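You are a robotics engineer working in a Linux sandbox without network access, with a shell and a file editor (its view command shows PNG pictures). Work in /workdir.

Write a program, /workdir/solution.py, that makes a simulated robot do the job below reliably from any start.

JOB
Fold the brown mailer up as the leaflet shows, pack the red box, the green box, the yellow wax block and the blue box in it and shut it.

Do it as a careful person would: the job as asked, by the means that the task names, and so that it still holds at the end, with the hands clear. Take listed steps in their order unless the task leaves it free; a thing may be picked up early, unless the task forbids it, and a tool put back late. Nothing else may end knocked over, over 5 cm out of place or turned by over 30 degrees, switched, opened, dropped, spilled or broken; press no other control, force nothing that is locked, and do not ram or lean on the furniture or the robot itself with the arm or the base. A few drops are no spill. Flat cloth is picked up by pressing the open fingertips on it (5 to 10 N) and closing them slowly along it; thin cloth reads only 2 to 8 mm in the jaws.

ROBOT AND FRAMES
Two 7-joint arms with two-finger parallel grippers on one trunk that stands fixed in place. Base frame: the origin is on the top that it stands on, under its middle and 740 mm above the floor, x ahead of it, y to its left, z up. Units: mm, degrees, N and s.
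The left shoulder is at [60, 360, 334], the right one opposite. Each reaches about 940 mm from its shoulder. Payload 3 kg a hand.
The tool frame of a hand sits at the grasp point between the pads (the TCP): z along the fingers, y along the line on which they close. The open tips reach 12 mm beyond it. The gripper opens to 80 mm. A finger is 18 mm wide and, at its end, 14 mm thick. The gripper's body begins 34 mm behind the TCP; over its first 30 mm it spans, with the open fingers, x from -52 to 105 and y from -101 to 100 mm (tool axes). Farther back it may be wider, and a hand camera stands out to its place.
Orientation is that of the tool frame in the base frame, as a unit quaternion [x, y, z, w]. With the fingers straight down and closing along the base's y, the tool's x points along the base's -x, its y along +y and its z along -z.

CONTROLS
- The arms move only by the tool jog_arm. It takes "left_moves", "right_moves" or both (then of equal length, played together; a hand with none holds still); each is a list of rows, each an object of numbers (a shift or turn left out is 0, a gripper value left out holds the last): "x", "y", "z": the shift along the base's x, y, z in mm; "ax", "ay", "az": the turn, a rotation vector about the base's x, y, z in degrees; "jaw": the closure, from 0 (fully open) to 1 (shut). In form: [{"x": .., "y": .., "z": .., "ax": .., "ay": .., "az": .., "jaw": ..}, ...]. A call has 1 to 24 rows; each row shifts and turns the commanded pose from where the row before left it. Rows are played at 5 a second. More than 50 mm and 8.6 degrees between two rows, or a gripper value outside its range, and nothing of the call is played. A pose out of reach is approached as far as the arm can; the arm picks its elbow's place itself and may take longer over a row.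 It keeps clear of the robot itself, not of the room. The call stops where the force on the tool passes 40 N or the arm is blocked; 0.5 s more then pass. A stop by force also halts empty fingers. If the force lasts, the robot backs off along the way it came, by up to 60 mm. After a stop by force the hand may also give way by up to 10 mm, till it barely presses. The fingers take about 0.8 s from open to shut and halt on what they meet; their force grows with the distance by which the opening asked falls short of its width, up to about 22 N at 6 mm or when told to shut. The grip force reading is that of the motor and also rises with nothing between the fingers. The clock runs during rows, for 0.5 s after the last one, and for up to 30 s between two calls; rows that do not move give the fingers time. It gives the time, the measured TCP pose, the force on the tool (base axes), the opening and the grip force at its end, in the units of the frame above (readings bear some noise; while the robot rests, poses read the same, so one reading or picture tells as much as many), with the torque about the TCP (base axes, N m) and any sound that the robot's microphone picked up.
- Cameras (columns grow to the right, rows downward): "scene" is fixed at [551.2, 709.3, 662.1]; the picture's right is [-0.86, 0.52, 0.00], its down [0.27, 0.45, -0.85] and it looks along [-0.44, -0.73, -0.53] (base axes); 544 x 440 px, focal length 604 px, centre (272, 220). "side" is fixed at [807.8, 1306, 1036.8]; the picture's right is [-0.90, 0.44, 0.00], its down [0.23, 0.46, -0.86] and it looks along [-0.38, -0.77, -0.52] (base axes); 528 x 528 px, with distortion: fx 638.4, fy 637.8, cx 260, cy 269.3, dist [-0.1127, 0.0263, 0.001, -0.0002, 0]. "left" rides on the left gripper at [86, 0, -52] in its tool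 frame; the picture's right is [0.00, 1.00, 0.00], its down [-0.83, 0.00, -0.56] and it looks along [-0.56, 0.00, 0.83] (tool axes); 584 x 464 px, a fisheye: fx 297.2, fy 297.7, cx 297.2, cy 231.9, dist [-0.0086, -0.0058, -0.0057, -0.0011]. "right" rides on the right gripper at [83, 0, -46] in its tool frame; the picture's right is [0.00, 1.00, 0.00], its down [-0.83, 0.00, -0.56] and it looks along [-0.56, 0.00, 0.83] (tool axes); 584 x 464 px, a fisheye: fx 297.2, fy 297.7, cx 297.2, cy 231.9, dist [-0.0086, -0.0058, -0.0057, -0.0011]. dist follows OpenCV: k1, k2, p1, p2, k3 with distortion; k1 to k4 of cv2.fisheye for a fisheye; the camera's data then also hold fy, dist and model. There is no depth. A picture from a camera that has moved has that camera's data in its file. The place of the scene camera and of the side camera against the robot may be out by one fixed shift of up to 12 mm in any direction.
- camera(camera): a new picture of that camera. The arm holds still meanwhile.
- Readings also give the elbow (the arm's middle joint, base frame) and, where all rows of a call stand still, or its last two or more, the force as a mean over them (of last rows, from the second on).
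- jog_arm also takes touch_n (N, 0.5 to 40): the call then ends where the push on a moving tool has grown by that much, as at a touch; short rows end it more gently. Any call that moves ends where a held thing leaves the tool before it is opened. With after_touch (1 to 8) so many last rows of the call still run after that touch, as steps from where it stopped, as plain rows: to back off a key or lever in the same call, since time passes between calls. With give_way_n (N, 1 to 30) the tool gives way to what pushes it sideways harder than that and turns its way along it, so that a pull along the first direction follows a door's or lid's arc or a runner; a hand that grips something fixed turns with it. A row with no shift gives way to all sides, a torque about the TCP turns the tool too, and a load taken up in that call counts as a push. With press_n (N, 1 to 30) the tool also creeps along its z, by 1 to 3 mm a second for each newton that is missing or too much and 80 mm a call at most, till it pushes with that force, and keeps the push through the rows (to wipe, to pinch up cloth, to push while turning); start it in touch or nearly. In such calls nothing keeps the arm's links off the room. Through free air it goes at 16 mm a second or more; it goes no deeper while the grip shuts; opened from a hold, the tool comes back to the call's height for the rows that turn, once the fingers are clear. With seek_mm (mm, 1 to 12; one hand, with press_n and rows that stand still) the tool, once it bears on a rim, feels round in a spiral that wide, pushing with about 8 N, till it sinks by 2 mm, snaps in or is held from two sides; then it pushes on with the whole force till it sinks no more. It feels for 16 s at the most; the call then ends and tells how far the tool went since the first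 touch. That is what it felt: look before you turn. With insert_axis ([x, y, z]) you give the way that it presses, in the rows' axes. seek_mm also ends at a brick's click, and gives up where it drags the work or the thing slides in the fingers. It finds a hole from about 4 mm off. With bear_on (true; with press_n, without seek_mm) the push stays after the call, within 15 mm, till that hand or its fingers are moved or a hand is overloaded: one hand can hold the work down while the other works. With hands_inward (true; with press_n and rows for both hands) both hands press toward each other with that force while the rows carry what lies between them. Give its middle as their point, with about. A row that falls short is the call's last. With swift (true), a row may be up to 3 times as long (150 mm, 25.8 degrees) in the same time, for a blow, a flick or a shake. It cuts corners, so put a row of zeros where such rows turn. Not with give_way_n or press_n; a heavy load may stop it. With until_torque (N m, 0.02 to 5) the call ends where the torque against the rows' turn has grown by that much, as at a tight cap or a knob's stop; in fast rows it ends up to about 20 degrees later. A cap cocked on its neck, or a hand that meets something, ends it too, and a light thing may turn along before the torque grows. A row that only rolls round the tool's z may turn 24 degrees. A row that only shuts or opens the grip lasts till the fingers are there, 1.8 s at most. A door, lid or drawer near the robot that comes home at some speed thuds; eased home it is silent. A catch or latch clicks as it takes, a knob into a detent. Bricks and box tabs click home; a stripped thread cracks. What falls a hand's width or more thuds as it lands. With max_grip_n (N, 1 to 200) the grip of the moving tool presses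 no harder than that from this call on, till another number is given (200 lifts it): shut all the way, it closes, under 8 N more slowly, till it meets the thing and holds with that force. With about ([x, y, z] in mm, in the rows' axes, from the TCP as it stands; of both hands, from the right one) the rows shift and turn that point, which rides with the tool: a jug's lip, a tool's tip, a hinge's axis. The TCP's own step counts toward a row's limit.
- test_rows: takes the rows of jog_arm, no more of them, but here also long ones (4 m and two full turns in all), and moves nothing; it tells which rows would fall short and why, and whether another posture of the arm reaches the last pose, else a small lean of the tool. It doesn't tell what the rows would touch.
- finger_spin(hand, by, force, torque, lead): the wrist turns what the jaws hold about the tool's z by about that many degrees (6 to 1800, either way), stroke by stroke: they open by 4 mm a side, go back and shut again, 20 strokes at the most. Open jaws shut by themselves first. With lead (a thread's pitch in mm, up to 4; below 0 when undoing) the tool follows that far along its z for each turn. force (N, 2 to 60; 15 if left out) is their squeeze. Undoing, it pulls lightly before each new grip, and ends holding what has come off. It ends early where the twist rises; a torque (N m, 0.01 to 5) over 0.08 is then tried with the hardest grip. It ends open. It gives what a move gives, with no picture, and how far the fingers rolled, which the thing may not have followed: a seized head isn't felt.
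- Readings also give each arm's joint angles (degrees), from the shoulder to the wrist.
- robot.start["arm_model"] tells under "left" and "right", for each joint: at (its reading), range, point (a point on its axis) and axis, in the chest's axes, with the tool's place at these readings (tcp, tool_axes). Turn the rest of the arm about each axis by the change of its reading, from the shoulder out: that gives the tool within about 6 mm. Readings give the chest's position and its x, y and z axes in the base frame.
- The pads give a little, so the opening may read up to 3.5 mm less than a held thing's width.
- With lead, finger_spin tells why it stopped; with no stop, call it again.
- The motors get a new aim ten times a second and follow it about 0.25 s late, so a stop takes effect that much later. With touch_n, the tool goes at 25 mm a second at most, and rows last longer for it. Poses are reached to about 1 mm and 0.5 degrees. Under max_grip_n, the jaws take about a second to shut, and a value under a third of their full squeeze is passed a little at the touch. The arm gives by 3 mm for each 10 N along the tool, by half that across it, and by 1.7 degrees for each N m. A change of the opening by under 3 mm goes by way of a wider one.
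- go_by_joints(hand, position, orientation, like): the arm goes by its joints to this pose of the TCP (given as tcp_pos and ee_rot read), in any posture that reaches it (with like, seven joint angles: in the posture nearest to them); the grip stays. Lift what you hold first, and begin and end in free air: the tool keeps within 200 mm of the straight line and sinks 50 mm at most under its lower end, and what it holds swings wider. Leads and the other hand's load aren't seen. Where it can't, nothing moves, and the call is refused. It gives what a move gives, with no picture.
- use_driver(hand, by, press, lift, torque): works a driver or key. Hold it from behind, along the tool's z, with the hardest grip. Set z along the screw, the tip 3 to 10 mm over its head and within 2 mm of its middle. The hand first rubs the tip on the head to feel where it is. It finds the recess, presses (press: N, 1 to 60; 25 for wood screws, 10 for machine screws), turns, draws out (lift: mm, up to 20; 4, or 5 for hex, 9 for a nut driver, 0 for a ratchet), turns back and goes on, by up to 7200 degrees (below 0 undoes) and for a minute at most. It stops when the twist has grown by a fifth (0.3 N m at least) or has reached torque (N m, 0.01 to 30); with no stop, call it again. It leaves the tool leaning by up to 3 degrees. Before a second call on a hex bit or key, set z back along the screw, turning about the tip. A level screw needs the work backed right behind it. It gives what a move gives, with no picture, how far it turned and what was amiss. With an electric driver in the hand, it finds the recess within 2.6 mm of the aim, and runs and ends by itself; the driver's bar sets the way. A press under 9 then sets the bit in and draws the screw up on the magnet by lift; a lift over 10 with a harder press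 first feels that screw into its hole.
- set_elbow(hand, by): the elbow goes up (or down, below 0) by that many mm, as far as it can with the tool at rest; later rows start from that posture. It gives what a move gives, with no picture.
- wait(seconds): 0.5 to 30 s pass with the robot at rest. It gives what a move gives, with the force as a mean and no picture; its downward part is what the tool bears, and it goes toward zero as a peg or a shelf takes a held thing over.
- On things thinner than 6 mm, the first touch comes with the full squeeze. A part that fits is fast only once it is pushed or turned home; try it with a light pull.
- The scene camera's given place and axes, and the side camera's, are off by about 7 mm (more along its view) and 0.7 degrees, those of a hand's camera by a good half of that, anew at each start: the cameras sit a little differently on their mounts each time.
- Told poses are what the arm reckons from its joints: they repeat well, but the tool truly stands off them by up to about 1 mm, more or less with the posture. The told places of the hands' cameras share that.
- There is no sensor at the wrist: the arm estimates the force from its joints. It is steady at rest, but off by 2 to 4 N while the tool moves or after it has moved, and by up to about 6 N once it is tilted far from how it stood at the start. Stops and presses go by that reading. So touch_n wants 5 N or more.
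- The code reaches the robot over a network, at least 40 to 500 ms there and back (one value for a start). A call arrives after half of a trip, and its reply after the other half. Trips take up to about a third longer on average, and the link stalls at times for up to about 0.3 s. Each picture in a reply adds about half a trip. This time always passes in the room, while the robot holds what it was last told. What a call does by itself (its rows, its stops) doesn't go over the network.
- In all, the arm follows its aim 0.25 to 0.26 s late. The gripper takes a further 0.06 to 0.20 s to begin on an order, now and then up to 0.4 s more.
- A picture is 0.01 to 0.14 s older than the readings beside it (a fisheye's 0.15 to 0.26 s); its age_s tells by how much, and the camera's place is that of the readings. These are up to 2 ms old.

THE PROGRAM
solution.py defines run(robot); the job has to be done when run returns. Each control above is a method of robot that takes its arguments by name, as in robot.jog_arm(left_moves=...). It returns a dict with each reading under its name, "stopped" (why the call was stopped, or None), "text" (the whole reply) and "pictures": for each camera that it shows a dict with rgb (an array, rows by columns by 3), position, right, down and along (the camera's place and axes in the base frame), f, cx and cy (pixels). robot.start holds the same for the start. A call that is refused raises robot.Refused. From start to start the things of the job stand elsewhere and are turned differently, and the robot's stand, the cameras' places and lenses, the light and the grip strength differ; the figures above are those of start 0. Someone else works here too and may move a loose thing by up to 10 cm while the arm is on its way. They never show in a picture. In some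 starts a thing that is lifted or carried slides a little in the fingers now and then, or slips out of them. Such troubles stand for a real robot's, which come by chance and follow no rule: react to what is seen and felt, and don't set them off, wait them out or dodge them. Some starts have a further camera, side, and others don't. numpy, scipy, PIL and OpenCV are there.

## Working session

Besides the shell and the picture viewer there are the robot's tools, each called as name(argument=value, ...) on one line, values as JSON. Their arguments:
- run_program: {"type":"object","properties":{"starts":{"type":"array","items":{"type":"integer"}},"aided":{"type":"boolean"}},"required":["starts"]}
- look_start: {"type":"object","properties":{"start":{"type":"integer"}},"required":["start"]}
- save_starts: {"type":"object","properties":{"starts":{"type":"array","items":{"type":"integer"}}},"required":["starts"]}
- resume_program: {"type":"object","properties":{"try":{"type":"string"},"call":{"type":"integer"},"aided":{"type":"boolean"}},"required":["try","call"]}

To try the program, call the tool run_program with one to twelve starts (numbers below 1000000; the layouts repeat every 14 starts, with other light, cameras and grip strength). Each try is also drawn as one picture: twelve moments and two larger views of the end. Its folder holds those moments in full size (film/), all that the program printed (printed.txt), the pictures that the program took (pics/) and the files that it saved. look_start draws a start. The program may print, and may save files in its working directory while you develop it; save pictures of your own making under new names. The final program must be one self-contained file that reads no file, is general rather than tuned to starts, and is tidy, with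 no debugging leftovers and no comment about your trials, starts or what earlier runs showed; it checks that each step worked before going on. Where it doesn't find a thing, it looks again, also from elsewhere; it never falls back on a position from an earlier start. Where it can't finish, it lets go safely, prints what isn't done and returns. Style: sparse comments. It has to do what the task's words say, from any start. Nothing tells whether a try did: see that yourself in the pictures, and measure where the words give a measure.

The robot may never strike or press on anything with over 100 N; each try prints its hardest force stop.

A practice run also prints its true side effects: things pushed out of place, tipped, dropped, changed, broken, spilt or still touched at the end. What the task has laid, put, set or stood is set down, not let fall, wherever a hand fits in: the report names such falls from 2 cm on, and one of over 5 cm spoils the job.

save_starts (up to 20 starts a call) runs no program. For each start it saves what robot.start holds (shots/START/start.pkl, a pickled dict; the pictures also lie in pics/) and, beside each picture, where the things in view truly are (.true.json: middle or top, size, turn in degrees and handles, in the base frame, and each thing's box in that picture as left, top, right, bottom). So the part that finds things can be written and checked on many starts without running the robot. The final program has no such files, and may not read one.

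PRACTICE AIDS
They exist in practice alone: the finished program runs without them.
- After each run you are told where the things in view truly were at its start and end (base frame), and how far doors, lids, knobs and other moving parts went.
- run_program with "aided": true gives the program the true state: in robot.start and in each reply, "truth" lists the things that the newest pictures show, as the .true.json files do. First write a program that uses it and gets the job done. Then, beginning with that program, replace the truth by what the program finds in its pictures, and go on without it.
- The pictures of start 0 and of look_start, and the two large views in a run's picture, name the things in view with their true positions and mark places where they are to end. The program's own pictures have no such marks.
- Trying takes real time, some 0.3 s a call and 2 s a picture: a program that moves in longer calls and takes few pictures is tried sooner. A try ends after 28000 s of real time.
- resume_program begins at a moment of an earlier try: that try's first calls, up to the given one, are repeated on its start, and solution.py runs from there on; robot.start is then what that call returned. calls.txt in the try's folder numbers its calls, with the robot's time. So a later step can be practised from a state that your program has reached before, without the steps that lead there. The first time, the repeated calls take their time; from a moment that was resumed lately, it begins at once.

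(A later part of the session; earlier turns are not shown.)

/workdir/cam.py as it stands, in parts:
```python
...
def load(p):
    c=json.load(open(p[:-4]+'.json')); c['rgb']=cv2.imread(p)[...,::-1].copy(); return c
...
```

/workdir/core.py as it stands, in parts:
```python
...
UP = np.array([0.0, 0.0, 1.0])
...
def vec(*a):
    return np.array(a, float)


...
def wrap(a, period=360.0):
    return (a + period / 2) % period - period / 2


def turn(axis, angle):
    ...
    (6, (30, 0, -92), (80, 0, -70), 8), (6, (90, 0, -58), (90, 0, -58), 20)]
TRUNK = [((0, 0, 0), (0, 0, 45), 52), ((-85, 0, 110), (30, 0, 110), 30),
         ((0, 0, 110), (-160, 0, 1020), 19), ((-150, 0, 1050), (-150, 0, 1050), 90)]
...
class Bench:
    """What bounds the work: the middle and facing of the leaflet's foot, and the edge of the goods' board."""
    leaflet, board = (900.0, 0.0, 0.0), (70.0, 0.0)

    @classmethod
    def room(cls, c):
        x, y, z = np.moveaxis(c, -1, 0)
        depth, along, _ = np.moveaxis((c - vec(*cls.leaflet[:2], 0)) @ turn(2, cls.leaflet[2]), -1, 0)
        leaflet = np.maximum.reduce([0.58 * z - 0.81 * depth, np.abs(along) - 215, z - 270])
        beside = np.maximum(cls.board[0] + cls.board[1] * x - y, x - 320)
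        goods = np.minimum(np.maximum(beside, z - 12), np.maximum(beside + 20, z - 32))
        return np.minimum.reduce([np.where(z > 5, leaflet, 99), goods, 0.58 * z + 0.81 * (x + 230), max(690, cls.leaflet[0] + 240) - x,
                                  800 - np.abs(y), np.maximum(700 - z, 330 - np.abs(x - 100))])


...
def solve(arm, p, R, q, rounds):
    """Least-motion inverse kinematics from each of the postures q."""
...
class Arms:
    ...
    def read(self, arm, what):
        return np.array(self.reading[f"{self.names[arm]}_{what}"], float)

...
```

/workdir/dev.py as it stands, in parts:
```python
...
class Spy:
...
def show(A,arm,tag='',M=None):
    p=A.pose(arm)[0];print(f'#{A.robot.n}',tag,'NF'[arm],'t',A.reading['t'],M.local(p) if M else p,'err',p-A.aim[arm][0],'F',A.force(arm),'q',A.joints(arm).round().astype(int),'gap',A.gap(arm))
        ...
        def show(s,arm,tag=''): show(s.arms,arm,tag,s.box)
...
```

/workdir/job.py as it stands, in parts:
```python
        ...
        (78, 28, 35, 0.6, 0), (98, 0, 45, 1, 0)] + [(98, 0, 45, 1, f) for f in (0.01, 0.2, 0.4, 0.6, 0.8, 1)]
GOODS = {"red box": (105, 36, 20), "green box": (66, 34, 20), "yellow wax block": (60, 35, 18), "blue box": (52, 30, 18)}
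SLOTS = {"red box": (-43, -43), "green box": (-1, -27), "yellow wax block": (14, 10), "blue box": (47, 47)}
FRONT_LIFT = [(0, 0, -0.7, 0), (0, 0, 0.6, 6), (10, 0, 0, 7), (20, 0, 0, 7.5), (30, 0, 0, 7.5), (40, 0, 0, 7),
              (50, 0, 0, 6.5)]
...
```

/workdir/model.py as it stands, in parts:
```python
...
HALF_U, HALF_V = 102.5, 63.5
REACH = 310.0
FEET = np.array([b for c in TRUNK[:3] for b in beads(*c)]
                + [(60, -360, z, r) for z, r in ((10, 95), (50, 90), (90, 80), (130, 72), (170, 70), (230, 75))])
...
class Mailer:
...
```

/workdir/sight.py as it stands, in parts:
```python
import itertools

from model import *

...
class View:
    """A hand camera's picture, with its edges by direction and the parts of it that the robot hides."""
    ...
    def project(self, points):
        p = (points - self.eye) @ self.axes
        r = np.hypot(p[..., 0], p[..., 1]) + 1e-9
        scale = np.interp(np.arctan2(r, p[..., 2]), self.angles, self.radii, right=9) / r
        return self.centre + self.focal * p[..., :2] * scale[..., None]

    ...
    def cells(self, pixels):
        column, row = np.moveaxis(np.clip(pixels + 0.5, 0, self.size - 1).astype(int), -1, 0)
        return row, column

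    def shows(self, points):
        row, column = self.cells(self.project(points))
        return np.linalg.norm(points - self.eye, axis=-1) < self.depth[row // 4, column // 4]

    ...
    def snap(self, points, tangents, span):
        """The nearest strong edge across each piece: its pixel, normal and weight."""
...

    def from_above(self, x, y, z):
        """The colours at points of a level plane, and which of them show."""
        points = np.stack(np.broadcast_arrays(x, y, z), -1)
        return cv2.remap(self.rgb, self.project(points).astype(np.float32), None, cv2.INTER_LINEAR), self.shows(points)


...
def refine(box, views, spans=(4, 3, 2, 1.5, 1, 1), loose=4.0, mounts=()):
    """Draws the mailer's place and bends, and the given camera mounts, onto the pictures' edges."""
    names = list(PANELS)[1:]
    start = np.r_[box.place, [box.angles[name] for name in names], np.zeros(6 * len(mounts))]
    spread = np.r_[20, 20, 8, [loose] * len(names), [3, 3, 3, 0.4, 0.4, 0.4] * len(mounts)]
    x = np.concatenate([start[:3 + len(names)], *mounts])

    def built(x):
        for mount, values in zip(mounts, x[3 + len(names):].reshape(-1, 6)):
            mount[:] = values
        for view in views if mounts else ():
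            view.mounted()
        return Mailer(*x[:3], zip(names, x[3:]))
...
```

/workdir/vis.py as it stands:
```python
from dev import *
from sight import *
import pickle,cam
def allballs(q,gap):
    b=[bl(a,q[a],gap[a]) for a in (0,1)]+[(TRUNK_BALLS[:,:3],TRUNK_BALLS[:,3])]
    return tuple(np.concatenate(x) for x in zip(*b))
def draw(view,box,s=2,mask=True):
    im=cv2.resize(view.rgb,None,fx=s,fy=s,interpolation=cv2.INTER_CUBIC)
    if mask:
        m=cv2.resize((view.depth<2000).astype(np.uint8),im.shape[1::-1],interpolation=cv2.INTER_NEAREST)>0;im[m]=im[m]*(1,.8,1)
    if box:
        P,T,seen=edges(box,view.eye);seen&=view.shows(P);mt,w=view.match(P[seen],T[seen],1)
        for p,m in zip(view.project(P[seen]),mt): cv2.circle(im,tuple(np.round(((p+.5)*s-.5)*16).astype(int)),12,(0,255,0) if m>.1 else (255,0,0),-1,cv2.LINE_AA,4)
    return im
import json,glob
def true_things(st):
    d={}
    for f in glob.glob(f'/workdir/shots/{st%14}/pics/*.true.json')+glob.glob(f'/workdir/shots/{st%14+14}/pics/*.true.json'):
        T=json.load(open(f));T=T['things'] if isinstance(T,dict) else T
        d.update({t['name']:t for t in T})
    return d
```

View /workdir/v/a.png

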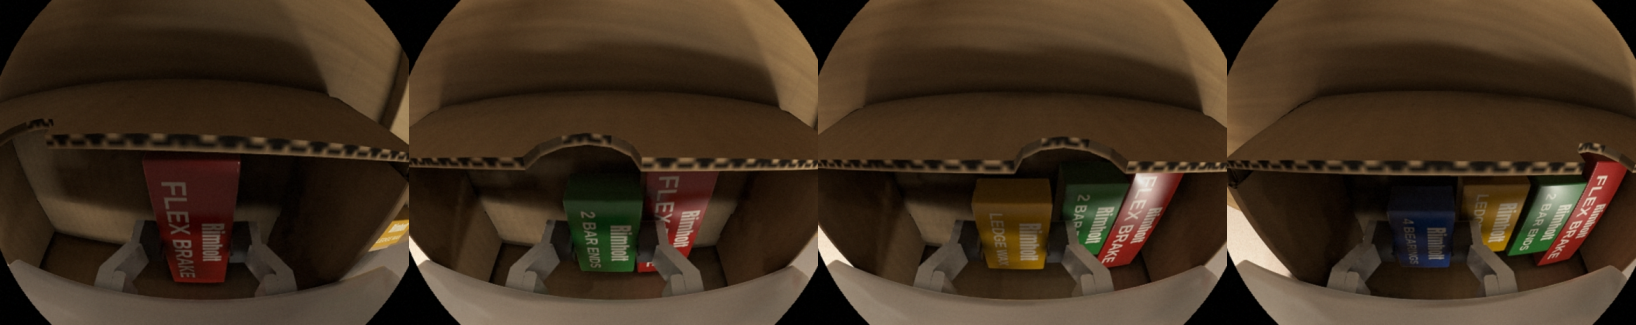

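```bash
cd /workdir && python3 - <<'E'
s=open('sight.py').read()
s=s.replace("[3, 3, 3, 0.4, 0.4, 0.4]","[2.5, 2.5, 6, 0.35, 0.35, 0.35]")
s=s.replace('''    def from_above(self, x, y, z):
        """The colours at points of a level plane, and which of them show."""
        points = np.stack(np.broadcast_arrays(x, y, z), -1)
        return cv2.remap(self.rgb, self.project(points).astype(np.float32), None, cv2.INTER_LINEAR), self.shows(points)
''','''    @cached_property
    def colours(self):
        """Masks by colour, judged against the bench's wood."""
        r, g, b = np.moveaxis(np.log(cv2.GaussianBlur(self.rgb.astype(np.float32), (0, 0), 1) + 6), -1, 0)
        bench = np.mgrid[-60:300:8, -420:280:8, 0:1].reshape(3, -1).T
        wood = self.cells(self.project(bench[self.shows(bench)]))
        red, yellow, bright = (c - (np.median(c[wood]) if len(wood[0]) > 50 else np.median(c)) for c in (r - g, g - b, g))
        return {"red": (red > 0.22) & (yellow < 0.1), "green": (red < -0.3) & (yellow > -0.36),
                "blue": (yellow < -0.65) & (red > -0.9), "yellow": (yellow > 0.27) & (np.abs(red) < 0.2),
                "wood": (np.abs(yellow) < 0.17) & (np.abs(red) < 0.12), "white": (yellow < -0.17) & (np.abs(red + 0.12) < 0.15) & (bright > 0.2)}

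    def coloured(self, colour, points):
        return self.colours[colour][self.cells(self.project(points))] & self.shows(points)
''').replace("import itertools\n","import itertools\nfrom functools import cached_property\n")
s+='''

class Block:
    """A box that lies level."""

    def __init__(self, size, middle, yaw):
        self.size, self.middle, self.yaw = vec(*size), vec(*middle), yaw

    def outline(self, eye):
        """Points and tangents of the edges that face the eye, points on its top, and points just beside it."""
        R, half, axes = turn(2, self.yaw), self.size / 2, np.eye(3)
        eye, pieces, beside = (eye - self.middle) @ R, [], []
        for i, j, k in ((0, 1, 2), (1, 0, 2), (2, 0, 1)):
            for a, b in itertools.product((1, -1), repeat=2):
                line = np.outer(np.arange(4 - half[i], half[i] - 2, 6), axes[i]) + half * (a * axes[j] + b * axes[k])
                facing = int(a * eye[j] > half[j]) + int(b * eye[k] > half[k])
                pieces += [(*p, *axes[i]) for p in line if facing]
                beside += [p + 7 * a * axes[j] for p in line if facing == 1 and k == 2]
        top = [half * (x, y, 1) for x in np.linspace(-0.9, 0.9, 9) for y in (-0.85, -0.3, 0.3, 0.85)]
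        points, top, beside = (self.middle + np.array(a)[:, :3] @ R.T for a in (pieces, top, beside))
        return points, np.array(pieces)[:, 3:] @ R.T, top, beside

    def fit(self, view, colour, shifts=np.zeros((1, 3)), blur=1):
        """How well the picture's edges and colours bear it out at each of the shifts."""
        points, tangents, top, beside = self.outline(view.eye)
        match, weight = view.match(points + shifts[:, None], tangents, blur)
        merit = (match * weight).sum(1) / (weight.sum(1) + 0.15 * len(points))
        if colour:
            merit += (view.coloured(colour, top + shifts[:, None]).mean(1)
                      - 2 * view.coloured(colour, beside + shifts[:, None]).mean(1)) / 2
        return merit

    def refined(self, view):
        x = start = np.r_[self.middle, self.yaw]
        for span in (3, 2, 1.5, 1, 1):
            points, tangents = Block(self.size, x[:3], x[3]).outline(view.eye)[:2]
            pixels, normals, weight = view.snap(points, tangents, span)
            moves = [0, *np.eye(3), np.radians(np.cross(UP, points - x[:3]))]
            miss, *J = (((view.project(points + move) - pixels) * normals).sum(1) * np.sqrt(weight) / 2 for move in moves)
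            prior = 1 / vec(20, 20, 2, 10)
            J, miss = np.r_[(J - miss).T, np.diag(prior)], np.r_[miss, prior * (x - start)]
            x = x - np.linalg.solve(J.T @ J, J.T @ miss)
        return Block(self.size, x[:3], x[3])


def best_block(view, guesses, reach, colour=None):
    """The block that fits best within reach of the guesses, turned any way, and how well it fits."""
    shifts, found = np.mgrid[-reach:reach:4.0, -reach:reach:4.0, 0:1].reshape(3, -1).T, []
    for (size, middle), yaw in itertools.product(guesses, range(0, 180, 6)):
        merit = Block(size, middle, yaw).fit(view, colour, shifts, 2)
        found.append((merit.max(), Block(size, middle + shifts[merit.argmax()], yaw)))
    blocks = [block.refined(view) for _, block in sorted(found, key=lambda option: -option[0])[:6]]
    return max(((block.fit(view, colour)[0], block) for block in blocks), key=lambda option: option[0])


def find_good(view, name):
    """The thing of that name, lying flat or on its long side on the board or the bench, if it shows."""
    colour, (length, width, height), found = name.split()[0], GOODS[name], [(0.4, None)]
    mask = view.colours[colour] & (cv2.resize(view.depth, view.rgb.shape[1::-1], interpolation=cv2.INTER_NEAREST) > 1e3)
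    mask = cv2.morphologyEx(mask.astype(np.uint8), cv2.MORPH_CLOSE, np.ones((5, 5)))
    for contour in cv2.findContours(cv2.morphologyEx(mask, cv2.MORPH_OPEN, np.ones((3, 3))), cv2.RETR_EXTERNAL, cv2.CHAIN_APPROX_SIMPLE)[0]:
        rays = view.rays(cv2.convexHull(contour)[:, 0].astype(float))
        if rays[:, 2].max() > -0.35:
            continue
        ring = view.eye + rays * (20 - view.eye[2]) / rays[:, 2:]
        (x, y), sides, _ = cv2.minAreaRect(ring[:, :2].astype(np.float32))
        if 0.3 < np.prod(sides) / (length * width) < 3 and abs(y) < 340:
            guesses = [(size, vec(x, y, z + size[2] / 2)) for size in ((length, width, height), (length, height, width))
                       for z in (0, BOARD[2])]
            found.append(best_block(view, guesses, 20, colour))
    return max(found, key=lambda option: option[0])


def survey_bench(views):
    """Finds the foot of the leaflet if it stands ahead, else the bench's edge there."""
    points = np.moveaxis(np.mgrid[250:520:2, -450:300:2, 0:1][..., 0], 0, -1)
    white, wood = (np.any([view.coloured(colour, points) for view in views], 0).astype(np.uint8) for colour in ("white", "wood"))
    for contour in cv2.findContours(cv2.morphologyEx(white, cv2.MORPH_CLOSE, np.ones((5, 5))), cv2.RETR_EXTERNAL, cv2.CHAIN_APPROX_SIMPLE)[0]:
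        ring = points[tuple(cv2.approxPolyDP(cv2.convexHull(contour), 3, True)[:, 0, ::-1].T)]
        for a, b in zip(ring, np.roll(ring, -1, 0)):
            x, y, _ = (a + b) / 2
            if abs(b[1] - a[1]) > 330 and np.cross(b - a, ring.mean(0) - a)[2] * (b[1] - a[1]) < 0:
                Bench.leaflet, Bench.edge = (x, y, np.degrees(np.arctan((a[0] - b[0]) / (b[1] - a[1])))), 700.0
                return
    Bench.edge = np.median(points[np.cumsum(wood - 0.5, 0).argmax(0), 0, 0])
'''
open('sight.py','w').write(s)
s=open('model.py').read()
s=s.replace("REACH = 310.0\n",'''GOODS = {"red box": (105, 36, 20), "green box": (66, 34, 20), "yellow wax block": (60, 35, 18), "blue box": (52, 30, 18)}
BOARD = (300, 150, 12)
''').replace("REACH","Bench.edge")
open('model.py','w').write(s)
s=open('core.py').read()
s=s.replace("leaflet, board = (900.0, 0.0, 0.0), (70.0, 0.0)","leaflet, board, edge = (900.0, 0.0, 0.0), (70.0, 0.0), 310.0").replace("((-85, 0, 110), (30, 0, 110), 30)","((-85, 0, 110), (36, 0, 110), 32)")
open('core.py','w').write(s)
s=open('job.py').read()
s=s.replace("REACH","Bench.edge").replace("from model import","from sight import")
s='\n'.join(l for l in s.split('\n') if not l.startswith('GOODS ='))
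open('job.py','w').write(s)
E
cat > t.py <<'E'
from vis import *
for st in (15,16,18,20,25,26):
    L=pickle.load(open(f'runs/061_start{st}/log.pkl','rb'));T=true_things(st);fl=np.sign(T['red box']['centre'][1]);mounts=[np.zeros(6),np.zeros(6)]
    V=[View(l['pic'],mounts[l['arm']],allballs(l['q'],l['gap'])) for l in L]
    refine(Mailer(*L[0]['place']),V,(5,4,3,3,2,2,1.5,1,1),.1,mounts)
    Bench.leaflet=(900,0,0);survey_bench(V[:2]);print(st,np.round(Bench.leaflet),Bench.edge,end=' ')
    c=T['order board'];m=np.mean([T[n]['centre'] for n in GOODS],0)*(1,fl,0)+(0,0,6);t=time.time()
    f,b=best_block(V[1],[(BOARD,m)],40);print('board',round(f,2),b.middle-np.array(c['centre'])*(1,fl,1),round(wrap(b.yaw-c['yaw']*fl,90)),round(time.time()-t,1))
    for k in (1,4,7):
        o='   ';t=time.time()
        for n in GOODS:
            f,b=find_good(V[k],n);c=T[n]
            o+=f" {n[0]} {f:.2f} "+(f"{b.middle-np.array(c['centre'])*(1,fl,1)} {wrap(b.yaw-c['yaw']*fl,180):.0f} h{b.size[2]:.0f}" if b else '-')
        print(o,round(time.time()-t,1))
E
export OMP_NUM_THREADS=1; python3 t.py
```

```text
15 [ 453. -164.    1.] 700.0 Traceback (most recent call last):
  File "/workdir/t.py", line 7, in <module>
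    c=T['order board'];m=np.mean([T[n]['centre'] for n in GOODS],0)*(1,fl,0)+(0,0,6);t=time.time()
      ~^^^^^^^^^^^^^^^
KeyError: 'order board'
```

```bash
cd /workdir && sed -i "s/c=T\['order board'\];/c=T.get('order board',dict(centre=np.mean([T[n]['centre'] for n in GOODS],0)*(1,1,.28),yaw=T['red box']['yaw']));/" t.py; export OMP_NUM_THREADS=1; python3 t.py
```

```text
15 [ 453. -164.    1.] 700.0 board 0.43 [-5.4 -0.4 -1.6] 0 0.7
    r 0.68 [-1.5 -0.4 -0.4] -0 h20 g 0.59 [ 5.6  0.6 -5.1] 1 h34 y 0.75 [-0.4 -1.1 -0.1] -1 h18 b 0.53 [ -7.6  -1.7 -12. ] 2 h18 2.1
    r 0.80 [ 0.8 -0.3 -1.1] -0 h20 g 0.88 [  8.7   9.3 -11.8] -0 h20 y 0.72 [  1.4   7.2 -11.6] -0 h18 b 0.70 [  3.5   8.  -11.8] 0 h18 1.4
    r 0.83 [  4.    9.6 -11.4] 0 h20 g 0.88 [  6.6  11.  -11.8] -1 h20 y 0.80 [  0.    9.8 -11.7] -1 h18 b 0.72 [  2.1  10.4 -11.8] -0 h18 1.4
16 [900   0   0] 312.0 board 0.41 [ 4.7  0.1 -1.2] 0 0.7
    r 0.75 [ -8.3   1.  -12.1] 0 h20 g 0.76 [ -7.8   1.3 -12.1] 1 h20 y 0.76 [ 0.7 -0.1 -0.2] 1 h18 b 0.64 [ -5.4  -0.2 -12.1] -0 h18 1.3
    r 0.70 [ 0.6  0.4 -0.3] -0 h20 g 0.40 - y 0.76 [  5.    9.7 -11.8] 0 h18 b 0.60 [  3.1  10.3 -11.9] -1 h18 1.4
    r 0.56 [  0.5 -10.3   0.1] -1 h20 g 0.40 - y 0.75 [ 1.1 -1.4 -0.4] -0 h18 b 0.59 [ 1.4 -1.2 -0.4] -0 h18 1.4
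18 [429. -61. -11.] 700.0 board 0.42 [-2.1 -0.1 -1.3] 0 0.7
    r 0.71 [ 2.5 -0.8 -0.2] 0 h20 g 0.63 [ -2.2  -0.4 -12. ] -0 h20 y 0.68 [ -7.6  -0.2 -12. ] -1 h18 b 0.46 [ 3.4 -0.4 -0.1] 0 h18 2.1
    r 0.80 [ 1.   0.3 -0.6] 0 h20 g 0.88 [  6.5  11.3 -11.7] -0 h20 y 0.40 - b 0.72 [ 1.4 -0.3 -0.2] 0 h18 1.1
    r 0.79 [ 1.7 -2.  -0.5] -0 h20 g 0.85 [  7.3   9.6 -11.8] -0 h20 y 0.40 - b 0.70 [ 2.  -2.6 -0.2] 1 h18 1.1
20 [900   0   0] 312.0 board 0.45 [ 3.4  2.1 -1.9] 0 0.7
    r 0.72 [ 0.9  2.1 -0.4] -0 h20 g 0.80 [ 0.6  1.6 -0.2] -0 h20 y 0.74 [ 0.7  1.3 -0.2] 0 h18 b 0.62 [ -5.8   0.4 -11.9] 2 h18 1.3
    r 0.69 [ 1.4 -1.  -0.7] -0 h20 g 0.40 - y 0.78 [  6.8   9.8 -11.8] 0 h18 b 0.74 [  3.5   8.7 -11.9] -0 h18 1.8
    r 0.67 [ 1.1  2.5 -0.5] -0 h20 g 0.40 - y 0.79 [  7.4  14.  -11.7] 0 h18 b 0.68 [  3.8  12.8 -11.8] 0 h18 1.4
25 [900   0   0] 312.0 board 0.4 [ 3.2 -0.8 -1.8] 0 0.7
    r 0.78 [ -7.8  -2.  -12. ] -0 h20 g 0.79 [ -8.7  -1.9 -12. ] -0 h20 y 0.77 [ 0.3 -1.5 -0.2] -1 h18 b 0.63 [ -6.5  -1.5 -12. ] -1 h18 1.3
    r 0.52 [ 584.1 -446.3  -12.1] 68 h20 g 0.40 - y 0.81 [ 0.6 -0.5 -0.5] -0 h18 b 0.55 [  3.5  11.1 -11.9] -0 h18 1.5
    r 0.63 [-1.4 -2.6 -0.5] 0 h20 g 0.40 - y 0.81 [  3.3   8.3 -12. ] -0 h18 b 0.58 [  1.3   8.2 -12. ] -0 h18 1.4
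26 [ 413. -131.   15.] 700.0 board 0.4 [-1.4 -0.3 -1.2] 0 0.7
    r 0.72 [-0.9 -0.5 -0.3] -0 h20 g 0.64 [ -5.1  -0.6 -12. ] -0 h20 y 0.42 [-10.8  -1.4 -12. ] 3 h18 b 0.40 - 1.4
    r 0.79 [  4.7   6.7 -11.5] -0 h20 g 0.89 [  7.2   7.5 -11.7] -1 h20 y 0.40 - b 0.72 [  3.    8.6 -11.8] -1 h18 1.3
    r 0.81 [-0.8  1.6 -0.6] -0 h20 g 0.89 [  4.9  11.7 -11.6] -1 h20 y 0.40 - b 0.74 [  0.1  12.8 -11.7] -0 h18 1.0
```

```bash
cd /workdir
grep -a '^#' runs/049_start0/printed.txt | grep -av ' err ' | cut -c1-170 | head -40; cat s_fold.py | head -40
```

```text
#1 start [ 142. -195.   87.]  
#11  [ 220. -172.   88.]  
#17  [ 239. -165.   89.]  
#31 lifted [ 236. -167.   88.]  front=46
#33 rest [ 236. -167.   88.]  front=22
#38 bent [ 235. -168.   87.]  front=145 fe+=-25 fe-=-24
#42 rest [ 235. -167.   88.]  front=87 fe+=-11 fe-=-8
#50 steered [ 226. -130.  222.]  front=90 fe+=-11 fe-=-8
#69 lifted [ 225. -130.  222.]  front=83 back=26 lid=28 tuck=6 fe+=-11 fe-=-8
#71 rest [ 225. -130.  222.]  front=83 back=7 fe+=-11 fe-=-8
#76 up [ 225. -131.  222.]  front=83 back=84 lid=26 tuck=2 fe+=-11 fe-=-8
#80 bent [ 224. -130.  222.]  front=83 back=137 lid=-29 fe+=-11 be+=-5 fe-=-8 be-=-5
#83 rest [ 224. -130.  222.]  front=83 back=76 lid=-11 fe+=-11 fe-=-8
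#90 steered [ 246. -125.  190.]  front=90 back=72 lid=-12 fe+=-11 fe-=-8
#94 steered [ 301. -175.  100.]  front=90 back=71 lid=-12 fe+=-11 fe-=-8
#97 released [ 301. -175.  100.]  front=87 back=71 lid=-12 fe+=-11 fe-=-8
#103 steered [ 299. -175.  100.]  front=90 back=70 lid=-12 fe+=-11 fe-=-8
#107 bent [ 300. -175.  100.]  front=90 back=69 fe+=146 fe-=-8
#109 rest [ 299. -175.  100.]  front=90 fe+=85 fe-=-8
#114 bent [ 299. -175.  100.]  front=90 back=70 fe+=85 be+=139 fe-=-8
#116 rest [ 299. -175.  100.]  front=90 fe+=85 be+=81 fe-=-8
#120 steered [ 284. -190.  106.]  front=90 back=69 fe+=85 be+=81 fe-=-8
#132 lifted [ 285. -190.  106.]  front=90 back=69 fe+=85 be+=81 fe-=-8
#134 rest [ 285. -190.  106.]  front=90 back=69 fe+=85 be+=81 fe-=-8
#139 steered [ 269. -104.  136.]  front=90 back=68 lid=-14 fe+=85 be+=81 fe-=-8
#142 released [ 269. -105.  136.]  front=87 back=68 lid=-14 fe+=85 fe-=-8
#148 steered [ 269. -105.  136.]  front=90 back=68 lid=-14 fe+=85 be+=81 fe-=-8
#152 bent [ 269. -104.  136.]  front=90 back=69 fe+=85 be+=81 fe-=144
#154 rest [ 269. -105.  136.]  front=90 fe+=85 be+=81 fe-=84
#160 bent [ 268. -105.  136.]  front=89 back=72 fe+=85 fe-=84 be-=140
#162 rest [ 269. -105.  136.]  front=90 fe+=85 be+=80 fe-=84 be-=81
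#167 steered [ 269. -119.  130.]  front=90 back=70 fe+=85 be+=80 fe-=84 be-=81
#179 lifted [ 268. -118.  130.]  front=90 fe+=85 be+=80 fe-=90 be-=90 outer-=90 rim-=12 inner-=7
#181 rest [ 268. -118.  130.]  front=90 fe+=85 be+=80 fe-=86 be-=81 outer-=48 rim-=6
#186 steered [ 284. -119.  130.]  front=89 back=69 fe+=85 be+=80 fe-=86 outer-=48
#190 up [ 283. -119.  130.]  front=90 fe+=85 be+=80 fe-=90 be-=98 outer-=90 rim-=45 inner-=13
#193 free [ 283. -118.  130.]  front=90 back=69 lid=-14 fe+=85 fe-=90 be-=97 outer-=90 rim-=45 inner-=12
#198 prop [ 282. -118.  129.]  front=90 lid=-12 be+=80 fe-=90 be-=90 outer-=90 rim-=46 inner-=11
#200 (60, 14)[3.3 0.4 3. ]47.7 [ 281. -116.  129.]  front=90 back=85 be+=80 fe-=90 be-=90 outer-=90 rim-=64 inner-=11
#202 (76, 15)[ 4.  -1.3  6.3]47.1 [ 281. -116.  129.] z2 tilt1 front=89 back=85 lid=-11 be+=80 fe-=90 outer-=90 rim-=80 inner-=9
import sys;sys.path.insert(0,'/workdir')
from dev import *
from job import *
def work(j,put=lambda *a,**k:0):
    A=j.arms
    for a in (NEAR,FAR): A.shift(a,vec(0,0,120),speed=200)
    j.park(NEAR)
    if j.box.place[2]>0:
        j.drag(245,-165);put(245,-165,j.box.place[2])
        j.front_wall();j.look('rest');put(*j.box.place,front=78);j.park(NEAR)
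        j.steer(FAR,j.pinch('front',30,-112),[(215,-158,a) for a in (110,150,190,230,270)]);j.show(FAR);j.release(FAR);j.look('turned');put(215,-158,-90,front=78)
        j.back_wall(True)
    else:
        j.drag(74,-150,8);put(74,-150,j.box.place[2])
        j.back_wall(False);put(74,-150,j.box.place[2],back=40)
        j.drag(180,-165);put(180,-165,j.box.place[2],back=40)
        j.back_wall(True);put(180,-165,j.box.place[2],back=78)
        j.steer(FAR,moved(j.pinch('tuck',0,290),vec(0,-15,0)),[(165,-185,-65),(158,-190,-40),(158,-190,-15),(158,-190,10),(175,-182,30),(215,-175,50),(240,-175,70),(245,-175,90)]);j.show(FAR);j.release(FAR);j.look('turned')
        put(245,-175,90,back=78)
        j.front_wall();j.look('rest')
def run(robot):
    try: work(devjob(robot))
    except Failed as e: print('FAILED',e)
if __name__=='__main__':
    from mock import *
    import job
    d=job.Job.drag
    def drag(s,x,y,*a,**k):
        s.look=lambda *a:setattr(s,'box',Mailer(x,y,s.box.place[2],s.box.angles));d(s,x,y,*a,**k);del s.look
    job.Job.drag=drag
    def put(*a,**k): j.box=Mailer(*a,k);print('PUT',np.array(a))
    for p in ((142,-195,87),(134,-179,-99)):
        Bench.ahead,Bench.skew=(600,0) if p[2]>0 else (439,.194)
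        j=mockjob(p);work(j,put);print(j.arms.reading['t'],j.arms.robot.n)
```

```bash
cd /workdir; ls; wc -l *.py
```

```text
__pycache__
a.txt
b.txt
cam.py
col.py
core.py
dev.py
job.py
job_old1.py
kin.py
lib.py
log.pkl
m.sh
mock.py
model.py
mont.py
opt.py
pics
runs
s_all.py
s_end.py
s_fold.py
shots
sight.py
solution.py
st.py
start0
t.py
v
vis.py
    22 cam.py
    34 col.py
   415 core.py
   104 dev.py
   481 job.py
   246 job_old1.py
    43 kin.py
    47 lib.py
    54 mock.py
   101 model.py
    10 mont.py
    33 opt.py
    28 s_all.py
    21 s_end.py
    34 s_fold.py
   321 sight.py
    27 solution.py
    34 st.py
    14 t.py
    21 vis.py
  2090 total
```

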